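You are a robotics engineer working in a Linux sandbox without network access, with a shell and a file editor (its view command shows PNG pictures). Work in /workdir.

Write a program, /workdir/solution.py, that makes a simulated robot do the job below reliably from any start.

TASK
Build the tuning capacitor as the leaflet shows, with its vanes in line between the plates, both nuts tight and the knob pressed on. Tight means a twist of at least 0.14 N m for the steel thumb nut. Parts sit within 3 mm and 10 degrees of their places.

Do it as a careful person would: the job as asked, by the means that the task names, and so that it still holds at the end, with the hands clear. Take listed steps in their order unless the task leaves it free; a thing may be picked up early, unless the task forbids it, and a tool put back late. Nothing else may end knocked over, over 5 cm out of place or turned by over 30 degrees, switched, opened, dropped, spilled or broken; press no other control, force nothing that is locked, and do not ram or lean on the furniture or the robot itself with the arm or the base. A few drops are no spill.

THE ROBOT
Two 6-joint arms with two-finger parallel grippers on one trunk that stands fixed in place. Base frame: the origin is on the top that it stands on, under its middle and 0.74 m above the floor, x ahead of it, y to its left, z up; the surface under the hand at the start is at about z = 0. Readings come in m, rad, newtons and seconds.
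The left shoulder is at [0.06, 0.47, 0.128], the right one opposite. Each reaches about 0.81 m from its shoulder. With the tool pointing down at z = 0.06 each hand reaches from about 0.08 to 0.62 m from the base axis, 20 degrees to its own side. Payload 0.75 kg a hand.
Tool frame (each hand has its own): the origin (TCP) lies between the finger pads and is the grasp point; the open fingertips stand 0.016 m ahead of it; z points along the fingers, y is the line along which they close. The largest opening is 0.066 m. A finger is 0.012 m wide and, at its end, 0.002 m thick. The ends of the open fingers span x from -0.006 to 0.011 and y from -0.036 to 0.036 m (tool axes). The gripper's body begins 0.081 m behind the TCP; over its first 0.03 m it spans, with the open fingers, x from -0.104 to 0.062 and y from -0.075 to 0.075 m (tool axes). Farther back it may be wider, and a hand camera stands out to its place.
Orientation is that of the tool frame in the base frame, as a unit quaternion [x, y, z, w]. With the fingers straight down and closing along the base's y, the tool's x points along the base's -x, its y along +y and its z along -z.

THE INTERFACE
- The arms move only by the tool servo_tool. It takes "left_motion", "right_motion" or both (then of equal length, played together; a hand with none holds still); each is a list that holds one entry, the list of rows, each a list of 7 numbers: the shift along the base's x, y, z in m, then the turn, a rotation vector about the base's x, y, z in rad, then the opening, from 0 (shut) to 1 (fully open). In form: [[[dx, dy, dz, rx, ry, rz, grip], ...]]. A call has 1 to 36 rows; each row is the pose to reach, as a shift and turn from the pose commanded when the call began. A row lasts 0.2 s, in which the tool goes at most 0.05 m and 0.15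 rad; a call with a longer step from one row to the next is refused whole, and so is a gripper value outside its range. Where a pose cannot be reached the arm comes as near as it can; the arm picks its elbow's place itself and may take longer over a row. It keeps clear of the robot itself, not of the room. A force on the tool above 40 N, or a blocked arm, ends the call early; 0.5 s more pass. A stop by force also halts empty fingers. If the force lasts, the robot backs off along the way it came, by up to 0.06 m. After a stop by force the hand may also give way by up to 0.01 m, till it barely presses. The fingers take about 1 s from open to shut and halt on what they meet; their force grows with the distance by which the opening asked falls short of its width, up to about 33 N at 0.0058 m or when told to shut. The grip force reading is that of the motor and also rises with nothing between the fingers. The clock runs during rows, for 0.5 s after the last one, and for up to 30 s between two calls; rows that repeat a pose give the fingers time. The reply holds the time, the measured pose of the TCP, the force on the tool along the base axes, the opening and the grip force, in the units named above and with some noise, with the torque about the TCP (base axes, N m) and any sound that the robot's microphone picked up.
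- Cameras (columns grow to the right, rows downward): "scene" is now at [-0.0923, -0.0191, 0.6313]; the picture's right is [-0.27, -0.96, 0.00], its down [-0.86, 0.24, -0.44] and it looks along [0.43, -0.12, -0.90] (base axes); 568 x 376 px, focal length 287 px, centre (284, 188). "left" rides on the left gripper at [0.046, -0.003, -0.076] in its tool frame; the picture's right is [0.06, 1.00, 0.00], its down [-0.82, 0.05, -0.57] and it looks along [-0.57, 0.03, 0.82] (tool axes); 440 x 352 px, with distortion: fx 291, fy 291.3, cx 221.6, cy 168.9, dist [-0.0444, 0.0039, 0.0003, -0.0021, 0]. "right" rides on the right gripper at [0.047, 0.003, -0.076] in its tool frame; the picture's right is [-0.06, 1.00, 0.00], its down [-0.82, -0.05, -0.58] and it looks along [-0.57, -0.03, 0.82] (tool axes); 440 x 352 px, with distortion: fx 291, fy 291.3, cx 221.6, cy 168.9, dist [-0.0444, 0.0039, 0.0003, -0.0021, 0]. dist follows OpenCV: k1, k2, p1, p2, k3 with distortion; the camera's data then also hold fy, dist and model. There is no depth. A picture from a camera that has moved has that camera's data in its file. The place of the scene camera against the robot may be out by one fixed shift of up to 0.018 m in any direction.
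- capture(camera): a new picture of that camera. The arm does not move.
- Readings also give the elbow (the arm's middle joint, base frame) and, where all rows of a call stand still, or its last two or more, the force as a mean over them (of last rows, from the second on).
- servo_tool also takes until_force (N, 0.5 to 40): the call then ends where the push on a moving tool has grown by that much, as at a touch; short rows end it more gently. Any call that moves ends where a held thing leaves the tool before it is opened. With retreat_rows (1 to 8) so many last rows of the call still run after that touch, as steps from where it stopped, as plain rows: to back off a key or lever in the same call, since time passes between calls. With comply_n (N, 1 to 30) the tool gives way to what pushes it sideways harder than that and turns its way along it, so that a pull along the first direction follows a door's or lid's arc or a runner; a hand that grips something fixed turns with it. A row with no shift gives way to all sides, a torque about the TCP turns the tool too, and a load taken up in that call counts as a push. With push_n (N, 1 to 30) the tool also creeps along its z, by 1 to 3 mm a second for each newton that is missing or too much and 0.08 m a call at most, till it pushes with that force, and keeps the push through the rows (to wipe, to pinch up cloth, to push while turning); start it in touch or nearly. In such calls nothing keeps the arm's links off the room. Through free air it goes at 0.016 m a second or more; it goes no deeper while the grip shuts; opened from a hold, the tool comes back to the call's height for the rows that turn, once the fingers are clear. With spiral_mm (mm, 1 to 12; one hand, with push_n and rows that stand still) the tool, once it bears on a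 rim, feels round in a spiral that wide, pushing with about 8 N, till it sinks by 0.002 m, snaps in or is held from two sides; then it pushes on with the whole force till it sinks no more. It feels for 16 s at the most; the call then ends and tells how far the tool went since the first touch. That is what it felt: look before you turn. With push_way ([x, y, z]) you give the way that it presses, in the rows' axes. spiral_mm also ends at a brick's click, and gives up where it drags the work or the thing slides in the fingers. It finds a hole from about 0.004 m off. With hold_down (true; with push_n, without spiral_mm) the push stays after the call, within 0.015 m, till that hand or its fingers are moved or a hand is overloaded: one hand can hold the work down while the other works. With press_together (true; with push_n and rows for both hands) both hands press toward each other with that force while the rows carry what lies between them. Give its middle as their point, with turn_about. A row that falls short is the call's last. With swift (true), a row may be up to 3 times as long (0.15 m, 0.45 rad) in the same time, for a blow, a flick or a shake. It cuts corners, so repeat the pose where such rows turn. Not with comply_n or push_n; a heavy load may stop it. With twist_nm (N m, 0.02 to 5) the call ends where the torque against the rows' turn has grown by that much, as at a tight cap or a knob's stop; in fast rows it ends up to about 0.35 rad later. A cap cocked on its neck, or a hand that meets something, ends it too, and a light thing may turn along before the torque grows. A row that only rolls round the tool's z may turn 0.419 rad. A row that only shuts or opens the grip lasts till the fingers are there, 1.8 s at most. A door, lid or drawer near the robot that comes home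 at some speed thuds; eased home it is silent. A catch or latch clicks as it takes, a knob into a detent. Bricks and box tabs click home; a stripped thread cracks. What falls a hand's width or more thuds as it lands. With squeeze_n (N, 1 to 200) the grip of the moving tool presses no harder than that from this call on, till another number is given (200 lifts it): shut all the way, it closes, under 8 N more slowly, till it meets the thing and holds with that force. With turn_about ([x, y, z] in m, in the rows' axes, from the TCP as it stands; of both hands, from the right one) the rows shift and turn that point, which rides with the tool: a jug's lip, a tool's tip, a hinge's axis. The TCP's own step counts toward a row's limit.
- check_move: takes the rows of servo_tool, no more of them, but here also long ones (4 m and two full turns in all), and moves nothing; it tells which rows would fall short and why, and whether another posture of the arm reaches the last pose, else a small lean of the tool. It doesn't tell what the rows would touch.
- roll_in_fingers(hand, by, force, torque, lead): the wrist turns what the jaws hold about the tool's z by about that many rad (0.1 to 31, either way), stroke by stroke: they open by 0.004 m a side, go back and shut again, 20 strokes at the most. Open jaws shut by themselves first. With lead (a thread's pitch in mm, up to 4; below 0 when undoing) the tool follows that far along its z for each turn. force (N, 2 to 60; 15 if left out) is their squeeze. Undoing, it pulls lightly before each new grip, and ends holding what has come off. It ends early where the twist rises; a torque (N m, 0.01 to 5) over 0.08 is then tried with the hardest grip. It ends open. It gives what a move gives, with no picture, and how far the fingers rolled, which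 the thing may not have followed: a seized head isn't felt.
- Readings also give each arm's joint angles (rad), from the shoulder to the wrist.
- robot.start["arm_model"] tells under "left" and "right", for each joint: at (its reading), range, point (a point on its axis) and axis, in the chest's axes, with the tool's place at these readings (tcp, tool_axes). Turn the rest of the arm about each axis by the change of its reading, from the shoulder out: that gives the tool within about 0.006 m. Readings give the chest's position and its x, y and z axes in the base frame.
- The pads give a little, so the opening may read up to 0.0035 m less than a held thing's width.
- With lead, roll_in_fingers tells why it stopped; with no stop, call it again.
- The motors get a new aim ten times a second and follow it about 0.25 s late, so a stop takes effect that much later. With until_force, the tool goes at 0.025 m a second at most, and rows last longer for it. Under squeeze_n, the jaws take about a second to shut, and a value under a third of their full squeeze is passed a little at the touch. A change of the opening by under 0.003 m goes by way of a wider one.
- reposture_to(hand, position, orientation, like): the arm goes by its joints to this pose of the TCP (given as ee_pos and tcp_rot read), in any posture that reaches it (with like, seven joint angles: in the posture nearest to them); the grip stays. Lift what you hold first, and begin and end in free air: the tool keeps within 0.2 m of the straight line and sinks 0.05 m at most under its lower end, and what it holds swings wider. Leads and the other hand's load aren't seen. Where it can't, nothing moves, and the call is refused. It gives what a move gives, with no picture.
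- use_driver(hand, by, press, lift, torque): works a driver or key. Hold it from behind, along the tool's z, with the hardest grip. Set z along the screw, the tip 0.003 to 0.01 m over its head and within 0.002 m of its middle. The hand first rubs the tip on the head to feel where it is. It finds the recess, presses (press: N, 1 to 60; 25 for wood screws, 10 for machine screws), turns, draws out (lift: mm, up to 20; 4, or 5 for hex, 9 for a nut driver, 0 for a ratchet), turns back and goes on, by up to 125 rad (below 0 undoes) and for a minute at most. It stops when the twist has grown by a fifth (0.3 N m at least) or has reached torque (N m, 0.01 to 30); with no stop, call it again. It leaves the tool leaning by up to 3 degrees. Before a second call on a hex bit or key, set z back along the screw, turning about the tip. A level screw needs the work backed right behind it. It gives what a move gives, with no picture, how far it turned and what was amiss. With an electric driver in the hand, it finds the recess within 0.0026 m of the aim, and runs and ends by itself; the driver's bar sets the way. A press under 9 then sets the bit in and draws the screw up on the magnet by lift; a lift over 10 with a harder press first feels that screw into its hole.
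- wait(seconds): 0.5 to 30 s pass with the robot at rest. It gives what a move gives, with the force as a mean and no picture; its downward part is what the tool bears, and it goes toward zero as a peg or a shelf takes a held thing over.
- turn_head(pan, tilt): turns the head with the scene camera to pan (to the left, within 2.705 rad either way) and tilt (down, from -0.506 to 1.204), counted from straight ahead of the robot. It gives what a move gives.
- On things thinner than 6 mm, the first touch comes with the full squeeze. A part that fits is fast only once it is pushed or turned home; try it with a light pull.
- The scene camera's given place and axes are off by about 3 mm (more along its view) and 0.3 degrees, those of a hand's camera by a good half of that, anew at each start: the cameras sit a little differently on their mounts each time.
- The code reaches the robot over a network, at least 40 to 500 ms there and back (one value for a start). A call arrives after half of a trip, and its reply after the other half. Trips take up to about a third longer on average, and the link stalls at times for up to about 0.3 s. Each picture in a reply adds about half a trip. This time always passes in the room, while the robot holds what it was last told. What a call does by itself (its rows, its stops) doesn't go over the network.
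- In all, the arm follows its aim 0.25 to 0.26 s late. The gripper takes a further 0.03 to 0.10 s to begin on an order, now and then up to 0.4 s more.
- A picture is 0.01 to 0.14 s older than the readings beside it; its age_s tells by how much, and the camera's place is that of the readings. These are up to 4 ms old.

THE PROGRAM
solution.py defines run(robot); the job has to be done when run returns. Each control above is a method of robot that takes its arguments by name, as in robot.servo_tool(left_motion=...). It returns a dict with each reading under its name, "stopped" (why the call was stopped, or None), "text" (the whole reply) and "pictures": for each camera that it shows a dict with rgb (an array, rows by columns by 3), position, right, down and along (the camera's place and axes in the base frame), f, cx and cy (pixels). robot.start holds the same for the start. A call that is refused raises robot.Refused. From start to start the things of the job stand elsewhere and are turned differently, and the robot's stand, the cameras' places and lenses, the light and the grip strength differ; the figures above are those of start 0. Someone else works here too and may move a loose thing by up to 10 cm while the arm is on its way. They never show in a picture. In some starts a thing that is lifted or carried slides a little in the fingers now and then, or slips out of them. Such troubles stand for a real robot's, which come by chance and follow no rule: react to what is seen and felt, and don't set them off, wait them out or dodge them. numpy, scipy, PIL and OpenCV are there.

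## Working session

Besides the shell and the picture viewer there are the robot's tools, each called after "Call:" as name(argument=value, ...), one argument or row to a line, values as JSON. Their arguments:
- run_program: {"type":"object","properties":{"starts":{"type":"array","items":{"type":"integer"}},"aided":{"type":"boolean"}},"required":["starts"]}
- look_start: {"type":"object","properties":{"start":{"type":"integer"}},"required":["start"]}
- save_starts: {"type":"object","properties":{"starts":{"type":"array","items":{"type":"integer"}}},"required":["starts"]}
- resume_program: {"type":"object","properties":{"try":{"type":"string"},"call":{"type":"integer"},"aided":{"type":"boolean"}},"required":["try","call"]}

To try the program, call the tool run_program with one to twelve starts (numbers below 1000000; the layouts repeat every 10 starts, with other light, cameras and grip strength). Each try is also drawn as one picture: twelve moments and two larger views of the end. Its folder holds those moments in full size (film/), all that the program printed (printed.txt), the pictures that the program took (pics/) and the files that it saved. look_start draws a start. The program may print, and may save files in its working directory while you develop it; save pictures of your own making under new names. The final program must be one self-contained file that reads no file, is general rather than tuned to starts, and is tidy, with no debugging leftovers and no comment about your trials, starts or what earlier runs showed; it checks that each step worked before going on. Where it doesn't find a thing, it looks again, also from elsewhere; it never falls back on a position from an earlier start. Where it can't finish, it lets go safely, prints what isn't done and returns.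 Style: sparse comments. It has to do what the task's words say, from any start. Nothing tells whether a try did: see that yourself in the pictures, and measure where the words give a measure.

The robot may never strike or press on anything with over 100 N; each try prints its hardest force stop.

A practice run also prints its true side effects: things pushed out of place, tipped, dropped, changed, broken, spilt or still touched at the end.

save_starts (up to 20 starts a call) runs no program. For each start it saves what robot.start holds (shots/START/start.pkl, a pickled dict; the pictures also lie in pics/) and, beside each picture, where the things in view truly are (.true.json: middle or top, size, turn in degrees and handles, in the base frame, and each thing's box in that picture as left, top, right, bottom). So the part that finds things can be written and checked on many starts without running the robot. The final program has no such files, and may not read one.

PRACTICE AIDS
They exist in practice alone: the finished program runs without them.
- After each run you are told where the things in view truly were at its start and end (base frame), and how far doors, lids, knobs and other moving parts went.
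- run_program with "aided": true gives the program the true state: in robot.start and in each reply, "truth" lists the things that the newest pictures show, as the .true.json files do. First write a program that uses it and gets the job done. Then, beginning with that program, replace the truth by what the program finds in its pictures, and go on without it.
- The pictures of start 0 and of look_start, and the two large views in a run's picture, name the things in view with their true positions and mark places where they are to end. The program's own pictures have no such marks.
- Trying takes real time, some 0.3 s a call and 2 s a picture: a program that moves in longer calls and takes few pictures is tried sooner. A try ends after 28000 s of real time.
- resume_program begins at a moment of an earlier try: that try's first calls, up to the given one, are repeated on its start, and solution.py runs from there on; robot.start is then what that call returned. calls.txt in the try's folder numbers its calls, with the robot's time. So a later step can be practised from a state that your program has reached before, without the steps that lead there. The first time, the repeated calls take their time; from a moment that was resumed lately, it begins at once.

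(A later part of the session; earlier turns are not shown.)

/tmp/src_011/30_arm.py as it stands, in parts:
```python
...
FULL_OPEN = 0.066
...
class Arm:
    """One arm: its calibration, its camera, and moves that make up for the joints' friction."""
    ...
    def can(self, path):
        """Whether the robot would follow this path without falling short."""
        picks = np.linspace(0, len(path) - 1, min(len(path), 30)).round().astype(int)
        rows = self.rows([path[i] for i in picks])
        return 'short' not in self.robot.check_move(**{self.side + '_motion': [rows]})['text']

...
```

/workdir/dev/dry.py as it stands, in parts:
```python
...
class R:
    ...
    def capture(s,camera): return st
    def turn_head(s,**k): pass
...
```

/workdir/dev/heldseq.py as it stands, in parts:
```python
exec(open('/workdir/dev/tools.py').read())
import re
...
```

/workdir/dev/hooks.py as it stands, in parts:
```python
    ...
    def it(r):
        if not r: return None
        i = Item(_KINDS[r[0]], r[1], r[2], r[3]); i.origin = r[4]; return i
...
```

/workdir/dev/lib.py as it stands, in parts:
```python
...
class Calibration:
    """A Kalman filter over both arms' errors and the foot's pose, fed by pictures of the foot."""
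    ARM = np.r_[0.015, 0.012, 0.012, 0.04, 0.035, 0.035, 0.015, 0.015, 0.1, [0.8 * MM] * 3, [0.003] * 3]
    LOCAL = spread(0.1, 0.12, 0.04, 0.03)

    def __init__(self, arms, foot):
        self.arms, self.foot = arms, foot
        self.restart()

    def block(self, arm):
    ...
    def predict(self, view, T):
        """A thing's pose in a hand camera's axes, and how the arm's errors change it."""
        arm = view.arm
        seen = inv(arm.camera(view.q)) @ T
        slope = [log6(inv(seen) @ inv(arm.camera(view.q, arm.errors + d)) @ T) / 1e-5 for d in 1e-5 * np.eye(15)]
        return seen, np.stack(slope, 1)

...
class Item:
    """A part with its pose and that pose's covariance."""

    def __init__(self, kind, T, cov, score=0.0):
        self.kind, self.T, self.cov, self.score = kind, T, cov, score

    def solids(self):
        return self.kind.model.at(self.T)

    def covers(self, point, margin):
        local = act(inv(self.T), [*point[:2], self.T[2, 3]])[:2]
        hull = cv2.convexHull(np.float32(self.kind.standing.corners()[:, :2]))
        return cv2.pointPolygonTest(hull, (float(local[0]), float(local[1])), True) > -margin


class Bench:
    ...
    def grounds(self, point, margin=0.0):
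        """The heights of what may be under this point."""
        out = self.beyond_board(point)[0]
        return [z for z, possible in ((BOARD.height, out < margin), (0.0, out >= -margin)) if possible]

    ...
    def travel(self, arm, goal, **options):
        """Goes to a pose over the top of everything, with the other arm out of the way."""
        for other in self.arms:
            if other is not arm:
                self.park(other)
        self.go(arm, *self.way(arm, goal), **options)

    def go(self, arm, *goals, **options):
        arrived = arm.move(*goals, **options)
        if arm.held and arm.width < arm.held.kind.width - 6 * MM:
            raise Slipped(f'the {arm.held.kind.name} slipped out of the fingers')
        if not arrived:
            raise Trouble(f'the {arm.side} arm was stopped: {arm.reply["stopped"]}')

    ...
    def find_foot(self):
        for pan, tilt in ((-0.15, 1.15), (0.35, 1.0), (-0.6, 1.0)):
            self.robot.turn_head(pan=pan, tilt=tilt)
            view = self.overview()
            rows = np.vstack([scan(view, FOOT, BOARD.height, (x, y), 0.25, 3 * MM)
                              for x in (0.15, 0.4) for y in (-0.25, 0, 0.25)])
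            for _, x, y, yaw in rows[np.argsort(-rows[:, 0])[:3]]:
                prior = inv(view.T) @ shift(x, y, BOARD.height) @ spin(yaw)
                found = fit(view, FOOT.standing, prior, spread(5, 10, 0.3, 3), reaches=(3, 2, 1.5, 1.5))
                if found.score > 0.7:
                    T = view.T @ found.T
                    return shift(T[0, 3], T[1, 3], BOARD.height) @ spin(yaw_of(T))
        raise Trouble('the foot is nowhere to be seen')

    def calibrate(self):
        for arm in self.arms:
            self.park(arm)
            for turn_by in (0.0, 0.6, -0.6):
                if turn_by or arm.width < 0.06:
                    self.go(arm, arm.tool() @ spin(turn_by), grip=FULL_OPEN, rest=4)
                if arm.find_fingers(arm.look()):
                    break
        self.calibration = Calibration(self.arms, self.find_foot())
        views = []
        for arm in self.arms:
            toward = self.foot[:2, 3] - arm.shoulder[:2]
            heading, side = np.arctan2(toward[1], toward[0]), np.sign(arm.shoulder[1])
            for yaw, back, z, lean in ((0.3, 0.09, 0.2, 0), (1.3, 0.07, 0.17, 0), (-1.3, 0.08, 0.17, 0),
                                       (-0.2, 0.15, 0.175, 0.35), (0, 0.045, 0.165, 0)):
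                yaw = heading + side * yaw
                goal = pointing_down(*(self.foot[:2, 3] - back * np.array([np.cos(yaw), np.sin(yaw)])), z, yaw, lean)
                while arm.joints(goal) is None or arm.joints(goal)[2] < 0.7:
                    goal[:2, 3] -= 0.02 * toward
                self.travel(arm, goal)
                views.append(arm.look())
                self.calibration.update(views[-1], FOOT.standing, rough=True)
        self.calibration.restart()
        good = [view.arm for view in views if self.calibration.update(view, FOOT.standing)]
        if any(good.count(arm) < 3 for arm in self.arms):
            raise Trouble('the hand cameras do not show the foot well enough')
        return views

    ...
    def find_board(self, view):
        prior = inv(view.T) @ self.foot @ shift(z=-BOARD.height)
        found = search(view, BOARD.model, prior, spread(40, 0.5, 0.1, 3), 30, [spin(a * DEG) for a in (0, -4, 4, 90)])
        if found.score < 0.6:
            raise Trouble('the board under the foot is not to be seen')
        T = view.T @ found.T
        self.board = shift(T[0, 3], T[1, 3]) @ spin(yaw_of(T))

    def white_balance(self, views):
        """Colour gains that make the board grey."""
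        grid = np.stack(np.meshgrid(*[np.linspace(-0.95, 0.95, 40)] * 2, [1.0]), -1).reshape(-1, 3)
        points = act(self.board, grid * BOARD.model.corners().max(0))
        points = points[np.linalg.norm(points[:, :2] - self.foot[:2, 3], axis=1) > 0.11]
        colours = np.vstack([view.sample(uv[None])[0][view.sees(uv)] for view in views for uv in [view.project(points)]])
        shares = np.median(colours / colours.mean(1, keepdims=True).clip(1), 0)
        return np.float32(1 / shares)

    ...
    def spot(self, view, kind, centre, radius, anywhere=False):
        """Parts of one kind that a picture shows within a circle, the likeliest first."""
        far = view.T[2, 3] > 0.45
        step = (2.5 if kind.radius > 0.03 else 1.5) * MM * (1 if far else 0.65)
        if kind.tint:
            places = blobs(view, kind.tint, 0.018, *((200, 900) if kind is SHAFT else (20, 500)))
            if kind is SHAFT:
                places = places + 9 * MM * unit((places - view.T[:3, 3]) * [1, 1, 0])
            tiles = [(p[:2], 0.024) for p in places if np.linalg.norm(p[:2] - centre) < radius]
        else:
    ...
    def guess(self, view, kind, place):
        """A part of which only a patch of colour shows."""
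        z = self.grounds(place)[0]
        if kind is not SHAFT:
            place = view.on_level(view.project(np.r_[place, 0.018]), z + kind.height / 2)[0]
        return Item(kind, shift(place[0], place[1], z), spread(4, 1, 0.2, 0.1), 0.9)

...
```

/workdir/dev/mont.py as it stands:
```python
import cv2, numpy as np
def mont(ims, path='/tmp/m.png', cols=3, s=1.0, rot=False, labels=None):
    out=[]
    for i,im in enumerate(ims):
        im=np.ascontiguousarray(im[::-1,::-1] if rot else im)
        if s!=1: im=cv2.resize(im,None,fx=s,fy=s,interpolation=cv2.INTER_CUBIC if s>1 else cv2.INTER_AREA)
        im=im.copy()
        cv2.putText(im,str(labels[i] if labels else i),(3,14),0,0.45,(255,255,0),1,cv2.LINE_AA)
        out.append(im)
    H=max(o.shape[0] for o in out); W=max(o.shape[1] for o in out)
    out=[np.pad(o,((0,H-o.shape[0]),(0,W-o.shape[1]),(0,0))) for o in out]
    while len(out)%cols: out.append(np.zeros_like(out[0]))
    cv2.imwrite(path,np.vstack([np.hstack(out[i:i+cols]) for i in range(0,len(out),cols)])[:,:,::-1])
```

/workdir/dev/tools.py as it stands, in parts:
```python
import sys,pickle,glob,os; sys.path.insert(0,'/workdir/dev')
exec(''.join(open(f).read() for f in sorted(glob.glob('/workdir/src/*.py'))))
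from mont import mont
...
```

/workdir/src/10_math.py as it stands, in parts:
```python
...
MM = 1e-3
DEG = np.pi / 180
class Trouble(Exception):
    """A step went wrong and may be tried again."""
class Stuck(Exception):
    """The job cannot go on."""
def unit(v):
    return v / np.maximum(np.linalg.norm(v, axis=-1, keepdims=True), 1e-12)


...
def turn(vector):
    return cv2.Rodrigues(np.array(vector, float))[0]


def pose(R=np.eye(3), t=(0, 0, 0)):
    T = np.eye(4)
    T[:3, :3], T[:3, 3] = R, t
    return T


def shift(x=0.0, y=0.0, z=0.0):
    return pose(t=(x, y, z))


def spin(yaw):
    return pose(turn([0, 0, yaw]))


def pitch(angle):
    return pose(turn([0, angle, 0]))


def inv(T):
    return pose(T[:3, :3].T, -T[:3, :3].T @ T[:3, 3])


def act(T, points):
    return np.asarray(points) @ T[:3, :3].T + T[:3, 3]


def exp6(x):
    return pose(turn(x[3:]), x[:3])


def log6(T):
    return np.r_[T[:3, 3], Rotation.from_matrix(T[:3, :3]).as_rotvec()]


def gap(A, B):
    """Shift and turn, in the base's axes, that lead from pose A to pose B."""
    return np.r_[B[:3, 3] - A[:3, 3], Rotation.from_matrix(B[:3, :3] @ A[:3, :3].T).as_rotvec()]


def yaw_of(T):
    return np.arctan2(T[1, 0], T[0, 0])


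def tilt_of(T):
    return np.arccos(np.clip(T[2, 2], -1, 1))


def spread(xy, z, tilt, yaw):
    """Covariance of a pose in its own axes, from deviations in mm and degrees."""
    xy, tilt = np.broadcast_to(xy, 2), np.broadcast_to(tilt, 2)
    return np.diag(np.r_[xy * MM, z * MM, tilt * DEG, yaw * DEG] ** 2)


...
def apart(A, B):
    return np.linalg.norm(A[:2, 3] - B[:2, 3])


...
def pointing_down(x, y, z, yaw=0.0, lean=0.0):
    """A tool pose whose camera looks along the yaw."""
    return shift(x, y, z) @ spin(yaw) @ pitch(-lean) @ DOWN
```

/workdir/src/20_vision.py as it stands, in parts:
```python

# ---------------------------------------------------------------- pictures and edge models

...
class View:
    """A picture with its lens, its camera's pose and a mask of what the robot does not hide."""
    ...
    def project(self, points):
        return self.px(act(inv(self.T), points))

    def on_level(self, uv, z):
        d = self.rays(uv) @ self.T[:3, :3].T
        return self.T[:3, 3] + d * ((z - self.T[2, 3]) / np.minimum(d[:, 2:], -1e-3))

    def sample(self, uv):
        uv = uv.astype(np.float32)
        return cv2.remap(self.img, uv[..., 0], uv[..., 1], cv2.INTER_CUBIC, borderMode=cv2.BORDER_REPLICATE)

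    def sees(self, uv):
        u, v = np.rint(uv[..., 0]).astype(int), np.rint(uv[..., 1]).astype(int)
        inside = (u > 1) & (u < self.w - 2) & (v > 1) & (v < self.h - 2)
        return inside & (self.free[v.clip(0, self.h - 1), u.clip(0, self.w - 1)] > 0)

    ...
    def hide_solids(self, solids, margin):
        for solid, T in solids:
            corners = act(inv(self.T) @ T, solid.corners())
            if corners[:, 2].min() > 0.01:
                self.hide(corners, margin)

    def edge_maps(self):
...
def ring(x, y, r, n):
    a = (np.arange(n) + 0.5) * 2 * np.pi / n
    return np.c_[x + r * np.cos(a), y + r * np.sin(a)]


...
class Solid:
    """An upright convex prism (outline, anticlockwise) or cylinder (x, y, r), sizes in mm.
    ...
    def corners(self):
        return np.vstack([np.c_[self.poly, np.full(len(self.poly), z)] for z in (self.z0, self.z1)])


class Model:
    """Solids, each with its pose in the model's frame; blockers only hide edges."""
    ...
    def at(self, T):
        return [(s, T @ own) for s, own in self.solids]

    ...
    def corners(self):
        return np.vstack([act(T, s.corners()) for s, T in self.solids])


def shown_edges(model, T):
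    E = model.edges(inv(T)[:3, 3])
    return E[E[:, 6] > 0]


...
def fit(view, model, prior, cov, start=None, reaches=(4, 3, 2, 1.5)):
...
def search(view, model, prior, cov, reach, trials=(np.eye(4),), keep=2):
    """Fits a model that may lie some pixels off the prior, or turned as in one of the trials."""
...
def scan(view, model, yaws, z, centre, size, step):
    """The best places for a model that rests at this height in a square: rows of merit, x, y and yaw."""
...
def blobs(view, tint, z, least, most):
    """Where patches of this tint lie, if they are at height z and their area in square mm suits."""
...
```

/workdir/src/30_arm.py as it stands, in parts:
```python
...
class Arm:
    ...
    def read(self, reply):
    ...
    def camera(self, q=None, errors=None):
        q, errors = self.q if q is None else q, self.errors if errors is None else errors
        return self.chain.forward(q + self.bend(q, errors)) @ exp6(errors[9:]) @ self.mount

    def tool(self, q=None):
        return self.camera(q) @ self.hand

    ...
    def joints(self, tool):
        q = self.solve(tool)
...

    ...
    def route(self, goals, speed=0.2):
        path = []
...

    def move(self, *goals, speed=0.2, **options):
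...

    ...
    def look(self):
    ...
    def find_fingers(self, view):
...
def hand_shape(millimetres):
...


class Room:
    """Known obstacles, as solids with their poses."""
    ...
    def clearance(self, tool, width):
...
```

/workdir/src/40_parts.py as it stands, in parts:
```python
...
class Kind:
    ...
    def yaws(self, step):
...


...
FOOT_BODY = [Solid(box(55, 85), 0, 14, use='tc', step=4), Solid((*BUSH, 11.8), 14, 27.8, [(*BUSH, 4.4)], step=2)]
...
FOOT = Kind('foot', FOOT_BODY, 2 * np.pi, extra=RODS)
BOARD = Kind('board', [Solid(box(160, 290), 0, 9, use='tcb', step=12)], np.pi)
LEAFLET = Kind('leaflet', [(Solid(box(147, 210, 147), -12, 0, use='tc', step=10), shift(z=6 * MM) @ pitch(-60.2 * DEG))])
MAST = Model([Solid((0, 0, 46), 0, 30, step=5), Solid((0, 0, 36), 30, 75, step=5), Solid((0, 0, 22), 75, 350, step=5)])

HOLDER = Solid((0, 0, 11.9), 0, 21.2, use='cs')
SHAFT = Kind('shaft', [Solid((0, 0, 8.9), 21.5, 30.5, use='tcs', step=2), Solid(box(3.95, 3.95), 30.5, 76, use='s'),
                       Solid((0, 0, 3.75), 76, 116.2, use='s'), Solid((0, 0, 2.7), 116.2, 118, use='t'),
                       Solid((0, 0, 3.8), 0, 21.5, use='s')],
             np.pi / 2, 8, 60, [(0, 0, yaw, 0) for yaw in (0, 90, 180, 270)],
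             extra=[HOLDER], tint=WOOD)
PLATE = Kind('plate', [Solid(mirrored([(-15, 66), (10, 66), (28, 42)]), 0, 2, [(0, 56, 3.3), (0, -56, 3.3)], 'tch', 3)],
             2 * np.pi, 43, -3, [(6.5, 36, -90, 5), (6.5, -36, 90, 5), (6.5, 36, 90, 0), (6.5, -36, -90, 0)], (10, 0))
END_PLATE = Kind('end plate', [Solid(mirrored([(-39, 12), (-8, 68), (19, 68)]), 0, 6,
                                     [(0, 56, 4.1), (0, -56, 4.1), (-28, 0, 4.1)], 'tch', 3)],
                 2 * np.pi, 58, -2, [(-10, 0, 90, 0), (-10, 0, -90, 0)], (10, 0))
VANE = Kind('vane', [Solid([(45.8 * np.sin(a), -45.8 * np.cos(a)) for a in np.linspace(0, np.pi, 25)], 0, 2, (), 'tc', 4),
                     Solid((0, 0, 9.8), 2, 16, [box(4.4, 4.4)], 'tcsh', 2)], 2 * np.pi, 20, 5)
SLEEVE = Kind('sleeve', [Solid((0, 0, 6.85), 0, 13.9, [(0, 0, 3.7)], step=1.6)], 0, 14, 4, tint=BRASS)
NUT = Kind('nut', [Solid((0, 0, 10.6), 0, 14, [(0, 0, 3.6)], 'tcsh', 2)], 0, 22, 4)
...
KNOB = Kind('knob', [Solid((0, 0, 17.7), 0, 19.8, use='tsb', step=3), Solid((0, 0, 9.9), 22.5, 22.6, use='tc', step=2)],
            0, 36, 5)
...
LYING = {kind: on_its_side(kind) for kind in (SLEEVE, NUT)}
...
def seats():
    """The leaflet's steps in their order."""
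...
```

```bash
cd /workdir; python3 - <<'E'
def sub(path, old, new):
    s=open(path).read(); assert s.count(old)==1,(path,old,s.count(old)); open(path,'w').write(s.replace(old,new))
sub('src/40_parts.py','''MAST = Model([Solid((0, 0, 46), 0, 30, step=5), Solid((0, 0, 36), 30, 75, step=5), Solid((0, 0, 22), 75, 350, step=5)])
''','''MAST = Model([Solid((0, 0, 47), 0, 55, step=5), Solid((0, 0, 33), 55, 115, step=5),
              (Solid((0, 0, 21), 0, 280, step=5), shift(z=0.1) @ pitch(-18 * DEG))])
''')
E
cat > src/50_world.py <<'E'


# ---------------------------------------------------------------- calibration

class Calibration:
    """A Kalman filter over both arms' errors and the foot's pose, fed by pictures of the foot."""
    ARM = np.r_[0.015, 0.012, 0.012, 0.04, 0.035, 0.035, 0.015, 0.015, 0.1, [0.8 * MM] * 3, [0.003] * 3]
    LOCAL = spread(0.1, 0.12, 0.04, 0.03)

    def __init__(self, arms, foot):
        self.arms, self.foot = arms, foot
        self.restart()

    def block(self, arm):
        first = 15 * self.arms.index(arm)
        return slice(first, first + 15)

    def restart(self):
        self.P = np.diag(np.r_[self.ARM, self.ARM, np.zeros(6)] ** 2)
        self.P[30:, 30:] = spread(12, 0.3, 0.03, 2)

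    def predict(self, view, T):
        """A thing's pose in a hand camera's axes, and how the arm's errors change it."""
        arm = view.arm
        seen = inv(arm.camera(view.q)) @ T
        slope = [log6(inv(seen) @ inv(arm.camera(view.q, arm.errors + d)) @ T) / 1e-5 for d in 1e-5 * np.eye(15)]
        return seen, np.stack(slope, 1)

    def loosened(self, xy, yaw):
        """The covariance with room for the foot to have been pushed."""
        P = self.P.copy()
        P[30:, 30:] += spread(xy, 0, 0, yaw)
        return P

    def update(self, view, model, rough=False):
        prior, slope = self.predict(view, self.foot)
        J = np.zeros((6, 36))
        J[:, self.block(view.arm)], J[:, 30:] = slope, np.eye(6)
        for P, least_score, least_count in ((self.P, 0.45, 30), (self.loosened(6, 4), 0.62, 70)):
            S = J @ P @ J.T + self.LOCAL
            trials = [np.eye(4)]
            if rough or S[0, 0] + S[1, 1] > (4 * MM) ** 2:
                turns = [spin(angle * DEG) for angle in (0, -4, 4, -8, 8)]
                trials.append(inv(prior) @ search(view, Model(FOOT_BODY, model.blockers), prior, S, 45, turns).T)
            found = search(view, model, prior, S, 6, trials)
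            if found.score > least_score and found.count > least_count and found.cost < 60:
                gain = P @ J.T @ np.linalg.inv(S)
                self.correct(view.arm, gain @ log6(inv(prior) @ found.T), P - gain @ (S - found.cov) @ gain.T)
                view.T = view.arm.camera(view.q)
                return True
        return False

    def correct(self, viewer, step, P):
        for arm in self.arms:
            arm.errors = arm.errors + step[self.block(arm)]
        self.foot, self.P = self.foot @ exp6(step[30:]), P
        self.P[self.block(viewer), self.block(viewer)] += np.diag((0.003 * self.ARM) ** 2)


# ---------------------------------------------------------------- the bench, and getting about over it

class Item:
    """A part with its pose and that pose's covariance."""

    def __init__(self, kind, T, cov=None, score=0.0):
        self.kind, self.T, self.cov, self.score = kind, T, cov, score

    @property
    def place(self):
        return act(self.T, self.kind.middle)[:2]

    def solids(self):
        return self.kind.model.at(self.T)

    def covers(self, point, margin):
        hull = cv2.convexHull(np.float32(act(self.T, self.kind.standing.corners())[:, :2]))
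        return cv2.pointPolygonTest(hull, (float(point[0]), float(point[1])), True) > -margin

    def matches(self, other, within):
        return self.kind.upright is other.kind.upright and np.linalg.norm(self.place - other.place) < within


class Bench:
    """Knows where things stand and moves the hands over them."""
    CEILING = 0.152
    GLANCES = [(0, 0, 0), (-0.055, 0, 0), (0, 0, 0.7), (0, 0, -0.7), (-0.02, 0.04, 0), (-0.02, -0.04, 0),
               (0, 0, 1.5), (0, 0, -1.5)]

    def __init__(self, robot):
        self.robot = robot
        self.arms = [Arm(robot, 'left'), Arm(robot, 'right')]
        self.items, self.built, self.fixtures = [], [], MAST.at(np.eye(4))
        self.board = self.calibration = None
        self.todo = seats()

    @property
    def foot(self):
        return self.calibration.foot

    def stack(self):
        """The solids of the parts that have been put on, in the foot's axes."""
        return [solid for item in self.built for solid in item.solids()]

    def assembly(self):
        return [(s, self.foot @ T) for s, T in FOOT.standing.solids + self.stack()]

    def room(self, without=None):
        loose = [s for item in self.items if item is not without for s in item.solids()]
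        return Room(BOARD.model.at(self.board) + self.assembly() + self.fixtures + loose)

    def beyond_board(self, points):
        local = (np.atleast_2d(points)[:, :2] - self.board[:2, 3]) @ self.board[:2, :2]
        return (np.abs(local) - BOARD.model.corners()[:, :2].max(0)).max(1)

    def grounds(self, point, margin=0.0):
        """The heights of what may be under this point."""
        out = self.beyond_board(point)[0]
        return [z for z, possible in ((BOARD.height, out < margin), (0.0, out >= -margin)) if possible]

    def lifted(self, arm, tool):
        points = hand_shape(66)[0]
        if arm.held:
            points = np.vstack([points, act(arm.held.T, arm.held.kind.model.corners())])
        return shift(z=max(0.0, self.CEILING - act(tool, points)[:, 2].min())) @ tool

    def way(self, arm, goal):
        stops = [self.lifted(arm, arm.tool()), self.lifted(arm, goal), goal]
        return [T for T, before in zip(stops, [arm.tool()] + stops)
                if T is goal or np.abs(gap(before, T)).max() > 3 * MM]

    def go(self, arm, *goals, **options):
        arrived = arm.move(*goals, **options)
        if arm.held and arm.width < arm.held.kind.width - 6 * MM:
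            raise Trouble(f'the {arm.held.kind.name} slipped out of the fingers')
        if not arrived:
            raise Trouble(f'the {arm.side} arm did not arrive: {arm.reply["stopped"] or "it fell short"}')

    def park(self, arm):
        side = np.sign(arm.shoulder[1])
        goal = pointing_down(arm.shoulder[0] + 0.17, arm.shoulder[1] - 0.09 * side, 0.25, -0.5 * side)
        if apart(arm.tool(), goal) > 0.03 or arm.tool()[2, 3] < 0.22:
            self.go(arm, *self.way(arm, self.lifted(arm, goal)))

    def make_way(self, arm):
        self.park(self.arms[1 - self.arms.index(arm)])

    def travel(self, arm, goal, **options):
        """Goes to a pose over the top of everything, with the other arm out of the way."""
        self.make_way(arm)
        self.go(arm, *self.way(arm, goal), **options)

    def possible(self, arm, goal):
        """Whether the arm can travel to a pose; the other arm is parked for the test."""
        try:
            path = arm.route(self.way(arm, goal))
        except Trouble:
            return False
        self.make_way(arm)
        return arm.can(path)

    def glances(self, arm, place, yaw, back):
        """Pictures of a place from above everything, each taken from elsewhere."""
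        for farther, aside, turn_by in self.GLANCES:
            goal = self.lifted(arm, pointing_down(*place, 0, yaw + turn_by) @ shift(back + farther, aside))
            if self.room().clearance(goal, FULL_OPEN) > 0.008 and self.possible(arm, goal):
                self.travel(arm, goal, grip=FULL_OPEN, rest=2 * (arm.width < 0.06))
                yield arm.look()


# ---------------------------------------------------------------- finding things

class Finder(Bench):
    """Finds the foot, the board, the leaflet and the loose parts."""
    KINDS = [PLATE, END_PLATE, VANE, KNOB, SHAFT, SLEEVE, NUT]
    TIPPED = [pose(turn([a * DEG, b * DEG, 0])) for a, b in ((0, 0), (0, 11), (0, -11), (0, 22), (0, -22), (7, 0), (-7, 0))]

    def __init__(self, robot):
        super().__init__(robot)
        self.eye = self.plan_view = None
        self.homes, self.misses = [], []

    def overview(self):
        for arm in self.arms:
            self.park(arm)
        return View(self.robot.capture(camera='scene')['pictures']['scene'])

    def locate(self, view, model, yaws, z, centres, step, least):
        """The pose of a large thing that stands near one of these centres, or None."""
        rows = np.vstack([scan(view, model, yaws, z, centre, 0.25, step) for centre in centres])
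        fits = [fit(view, model, inv(view.T) @ shift(x, y, z) @ spin(yaw), spread(6, 6, 0.4, 3))
                for _, x, y, yaw in rows[np.argsort(-rows[:, 0])[:5]]]
        found = max(fits, key=lambda found: found.score * found.count / (found.count + 40))
        T = view.T @ found.T
        return shift(T[0, 3], T[1, 3], z) @ spin(yaw_of(T)) if found.score > least else None

    def find_foot(self):
        centres = [(x, y) for x in (0.15, 0.4) for y in (-0.25, 0, 0.25)]
        for pan, tilt in ((-0.15, 1.15), (0.35, 1.0), (-0.6, 1.0)):
            self.robot.turn_head(pan=pan, tilt=tilt)
            foot = self.locate(self.overview(), FOOT.standing, FOOT.yaws(5 * MM), BOARD.height, centres, 3 * MM, 0.7)
            if foot is not None:
                return foot
        raise Stuck('the foot is nowhere to be seen')

    def calibrate(self):
        for arm in self.arms:
            self.park(arm)
            for turn_by in (0.0, 0.6, -0.6):
                if turn_by or arm.width < 0.06:
                    self.go(arm, arm.tool() @ spin(turn_by), grip=FULL_OPEN, rest=4)
                if arm.find_fingers(arm.look()):
                    break
        self.calibration = Calibration(self.arms, self.find_foot())
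        views = []
        for arm in self.arms:
            toward = self.foot[:2, 3] - arm.shoulder[:2]
            heading, side = np.arctan2(toward[1], toward[0]), np.sign(arm.shoulder[1])
            for yaw, back, z, lean in ((0.3, 0.09, 0.2, 0), (1.3, 0.07, 0.17, 0), (-1.3, 0.08, 0.17, 0),
                                       (-0.2, 0.15, 0.175, 0.35), (0, 0.045, 0.165, 0)):
                for nearer in np.arange(0, 0.4, 0.02):
                    goal = pointing_down(*(self.foot[:2, 3] - nearer * toward), z, heading + side * yaw)
                    goal = goal @ shift(back) @ pitch(-lean)
                    if arm.joints(goal) is not None and arm.joints(goal)[2] > 0.7:
                        self.travel(arm, goal)
                        views.append(arm.look())
                        self.calibration.update(views[-1], FOOT.standing, rough=True)
                        break
        self.calibration.restart()
        good = [view.arm for view in views if self.calibration.update(view, FOOT.standing)]
        if any(good.count(arm) < 3 for arm in self.arms):
            raise Stuck('the hand cameras do not show the foot well enough')
        return views

    def prepare(self):
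        """Calibrates the arms and cameras on the foot, and takes stock."""
        views, view = self.calibrate(), self.overview()
        found = search(view, FOOT.standing, inv(view.T) @ self.foot, spread(12, 10, 0.15, 0.7), 14)
        self.eye = view.T = self.foot @ inv(found.T) if found.score > 0.5 else view.T
        self.find_furniture(view)
        for arm in self.arms:
            arm.balance = self.white_balance([view for view in views if view.arm is arm])
        self.survey(view)
        self.homes = [Item(item.kind, item.T) for item in self.items]

    def find_furniture(self, view):
        prior = inv(view.T) @ self.foot @ shift(z=-BOARD.height)
        found = search(view, BOARD.model, prior, spread(40, 0.5, 0.1, 3), 30, [spin(a * DEG) for a in (0, -4, 4, 90)])
        if found.score < 0.5:
            raise Stuck('the board under the foot is not to be seen')
        T = view.T @ found.T
        self.board = shift(T[0, 3], T[1, 3]) @ spin(yaw_of(T))
        behind = [self.board[:2, 3] + (0.27, y) for y in (-0.12, 0.12)]
        leaflet = self.locate(view, LEAFLET.model, np.arange(-20, 21) * DEG, 0.0, behind, 4 * MM, 0.55)
        if leaflet is not None:
            self.fixtures += LEAFLET.model.at(leaflet)

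    def white_balance(self, views):
        """Colour gains that make the board grey."""
        grid = np.stack(np.meshgrid(*[np.linspace(-0.95, 0.95, 40)] * 2, [1.0]), -1).reshape(-1, 3)
        points = act(self.board, grid * BOARD.model.corners().max(0))
        points = points[np.linalg.norm(points[:, :2] - self.foot[:2, 3], axis=1) > 0.11]
        colours = np.vstack([view.sample(uv[None])[0][view.sees(uv)] for view in views for uv in [view.project(points)]])
        shares = np.median(colours / colours.mean(1, keepdims=True).clip(1), 0)
        return np.float32(1 / shares)

    def foot_model(self):
        return FOOT.standing.behind(self.stack())

    def scene(self):
        """A picture of the scene camera; a foot that it shows to have moved is found anew."""
        view, model = self.overview(), self.foot_model()
        view.T = self.eye
        if fit(view, model, inv(view.T) @ self.foot, spread(1, 1, 0.1, 0.5)).score < 0.6:
            foot = self.locate(view, model, FOOT.yaws(5 * MM), BOARD.height, [self.foot[:2, 3]], 3 * MM, 0.65)
            if foot is not None:
                self.calibration.foot, self.calibration.P = foot, self.calibration.loosened(4, 2)
        return view

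    def spot(self, view, kind, centre, radius):
        """Parts of one kind that a picture shows within a circle, the likeliest first."""
        far = view.T[2, 3] > 0.45
        step = (2.5 if kind.flat else 1.5) * MM * (1 if far else 0.65)
        if kind.tint:
            places = blobs(view, kind.tint, 0.018, *((200, 900) if kind is SHAFT else (20, 500)))
            if kind is SHAFT:
                places = places + 9 * MM * unit((places - view.T[:3, 3]) * [1, 1, 0])
            tiles = [(p[:2], 0.024) for p in places if np.linalg.norm(p[:2] - centre) < radius]
        else:
            count = int(2 * radius / 0.15) + 1
            size = 2 * radius / count
            offsets = (np.arange(count) + 0.5) * size - radius
            tiles = [(centre + (x, y), size) for x in offsets for y in offsets]
        found, margin = [], 0.2 if self.homes else 0.13
        for place, size in tiles:
            rim = np.c_[ring(*place, size / 3, 8), np.full(8, 0.015)]
            if self.beyond_board(rim).min() > margin or not view.sees(view.project(rim)).any():
                continue
            if far and kind.tint:
                found.append(self.guess(view, kind, place))
                continue
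            for form in [kind] + ([LYING[kind]] if kind in LYING and not far else []):
                for ground in self.grounds(place, size / 2):
                    for z in ground + np.array(kind.raised):
                        for merit, x, y, yaw in scan(view, form.standing, form.yaws(1.6 * step), z, place, size, step):
                            if merit > 0.28 and ground in self.grounds(np.array([x, y]), 8 * MM):
                                found += [self.judge(view, form, shift(x, y, z) @ spin(yaw + other))
                                          for other in ([0] if form is kind else np.arange(4) * np.pi / 2)]
        kept = []
        for item in sorted(found, key=lambda item: -item.score):
            if item.score > (0.85 if far else 0.5) and self.beyond_board(item.place)[0] < margin:
                if not any(item.matches(other, 0.65 * kind.width + 3 * MM) for other in kept):
                    kept.append(item)
        return kept

    def guess(self, view, kind, place):
        """A part of which only a patch of colour shows."""
        z = self.grounds(place)[0]
        if kind is not SHAFT:
            place = view.on_level(view.project(np.r_[place, 0.018]), z + kind.height / 2)[0]
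        return Item(kind, shift(place[0], place[1], z), spread(4, 1, 0.2, 0.1), 0.9)

    def judge(self, view, kind, T):
        """Fits a part that rests level, or else one that has come down on something."""
        model, prior = kind.standing.behind(self.fixtures, T), inv(view.T) @ T
        cov = spread(3, 1.2, 1.0 if kind is SHAFT else 0.25, 8 if kind.period else 0.1)
        found = fit(view, model, prior, cov, reaches=(2, 1.5, 1.5) if view.T[2, 3] > 0.45 else (3, 2, 1.5, 1.5))
        if kind.flat and self.homes and 0.35 < found.score < 0.85:
            tipped = search(view, model, prior, spread(4, 6, 10, 8), 5, self.TIPPED)
            found = tipped if tipped.score > found.score + 0.12 else found
        shown = found.count / max(1, len(shown_edges(kind.standing, found.T)))
        return Item(kind, view.T @ found.T, found.cov, found.score * min(1, shown / 0.6))

    def confirm(self, view, item, eye):
        """The part as a second picture shows it, which also tells how high it lies; or None."""
        ray = np.r_[unit(act(inv(item.T), eye)), 0, 0, 0]
        cov = item.cov + (8 * MM) ** 2 * np.outer(ray, ray) + spread(0.5, 0.5, 0.3, 0.3)
        found = search(view, item.kind.standing.behind(self.assembly(), item.T), inv(view.T) @ item.T, cov, 8)
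        T = view.T @ found.T
        if found.score < 0.5 or not -0.006 < T[2, 3] < 0.05:
            return None
        levels = [ground + raised for ground in self.grounds(item.place, 0.012) for raised in item.kind.raised]
        level = min(levels, key=lambda z: abs(z - T[2, 3]))
        if abs(level - T[2, 3]) > 4.5 * MM or tilt_of(T) > 3 * DEG:
            return Item(item.kind, T, found.cov + spread(0.5, 1, 0.2, 0.1), found.score)
        return self.judge(view, item.kind, shift(*view.on_level(view.project(T[:3, 3]), level)[0]) @ spin(yaw_of(T)))

    def sighted(self, view, kind, centre, radius):
        """Parts of one kind in a picture, but for those that would lie within something else."""
        view.hide_solids(self.assembly() + self.fixtures, 2)
        others = [Item(FOOT, self.foot)] + [item for item in self.items if item.kind.upright is not kind]
        return [item for item in self.spot(view, kind, centre, radius)
                if kind.flat and item.score > 0.8 or not any(other.covers(item.place, 2 * MM) for other in others)]

    def note(self, found):
        self.items = [item for item in self.items if not any(item.matches(new, 0.012) for new in found)] + found

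    def survey(self, view=None):
        """Takes stock of the loose parts with the scene camera."""
        view = self.plan_view = view or self.scene()
        view.balance = self.white_balance([view])
        known, self.items = self.items, []
        for kind in self.KINDS:
            if any(seat.kind is kind for seat in self.todo):
                self.items += self.sighted(view, kind, self.board[:2, 3], 0.45)
        self.items += [item for item in known if not any(item.matches(new, 0.02) for new in self.items)]

    def seek(self, kind, place):
        """Looks round a place with the nearer hand's camera."""
        for arm in sorted(self.arms, key=lambda arm: np.linalg.norm(place - arm.shoulder[:2])):
            toward = place - arm.shoulder[:2]
            for view in self.glances(arm, place, np.arctan2(toward[1], toward[0]), 0.07):
                self.note(self.sighted(view, kind, place, 0.11))
                return

    def comb(self, kind, around):
        """Searches the bench for a part, yielding after each look."""
        yield self.survey()
        grid = [self.board[:2, 3] + (x, y) for x in np.linspace(-0.2, 0.16, 4) for y in np.linspace(-0.33, 0.33, 6)]
        for place in sorted(grid + [around], key=lambda place: np.linalg.norm(place - around)):
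            yield self.seek(kind, place)
        raise Stuck(f'no {kind.name} is to be found where it can be taken')

    def resting_places(self, item):
        """Where a part can be set down: rows of its middle's place, the height there and its yaw, if that matters."""
        others = [other for other in self.items if other is not item] + [Item(FOOT, self.foot)]
        homes = [home for home in self.homes if home.kind is item.kind and item.kind.flat
                 and not any(other.covers(home.place, 0.01) for other in others)]
        for home in sorted(homes, key=lambda home: np.linalg.norm(home.place - item.place)):
            yield home.place, home.T[2, 3], yaw_of(home.T)
        view, reach = self.plan_view, item.kind.radius + 0.018
        edges = np.max(view.edge_maps(), 0)
        patch = np.vstack([ring(0, 0, r, 16) for r in np.linspace(0.003, reach, 8)])
        places = []
        for x in np.arange(-0.12, 0.121, 0.015):
            for y in np.arange(-0.25, 0.251, 0.015):
                place = act(self.board, [x, y, BOARD.height])
                uv = view.project(np.c_[patch, np.zeros(len(patch))] + place)
                if self.beyond_board(place)[0] < -reach and view.sees(uv).all():
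                    if not any(other.covers(place, reach) for other in others):
                        u, v = np.rint(uv).astype(int).T + 80
                        busy = np.mean(edges[v, u] > 0.3)
                        places.append((10 * busy + np.linalg.norm(place - item.T[:3, 3]), place))
        for _, place in sorted(places, key=lambda row: row[0])[:200:4]:
            yield place[:2], BOARD.height, None
E
python3 - <<'E'
exec(open('/workdir/dev/tools.py').read().replace("sorted(glob.glob('/workdir/src/*.py'))","sorted(glob.glob('/workdir/src/*.py'))[:5]"))
a=pointing_down(.1,.2,.3,.4,.35); b=pointing_down(.1,.2,.3,.4)@pitch(-.35); print(np.abs(a-b).max())
a=pointing_down(.1-.07*np.cos(.4),.2-.07*np.sin(.4),.3,.4); b=pointing_down(.1,.2,.3,.4)@shift(.07); print(np.abs(a-b).max())
print([(k.name,k.flat,round(k.radius,3)) for k in Finder.KINDS])
E
```

```text
0.0
0.0
[('plate', np.True_, np.float64(0.068)), ('end plate', np.True_, np.float64(0.071)), ('vane', np.True_, np.float64(0.046)), ('knob', np.False_, np.float64(0.018)), ('shaft', np.False_, np.float64(0.012)), ('sleeve', np.False_, np.float64(0.007)), ('nut', np.False_, np.float64(0.011))]
```

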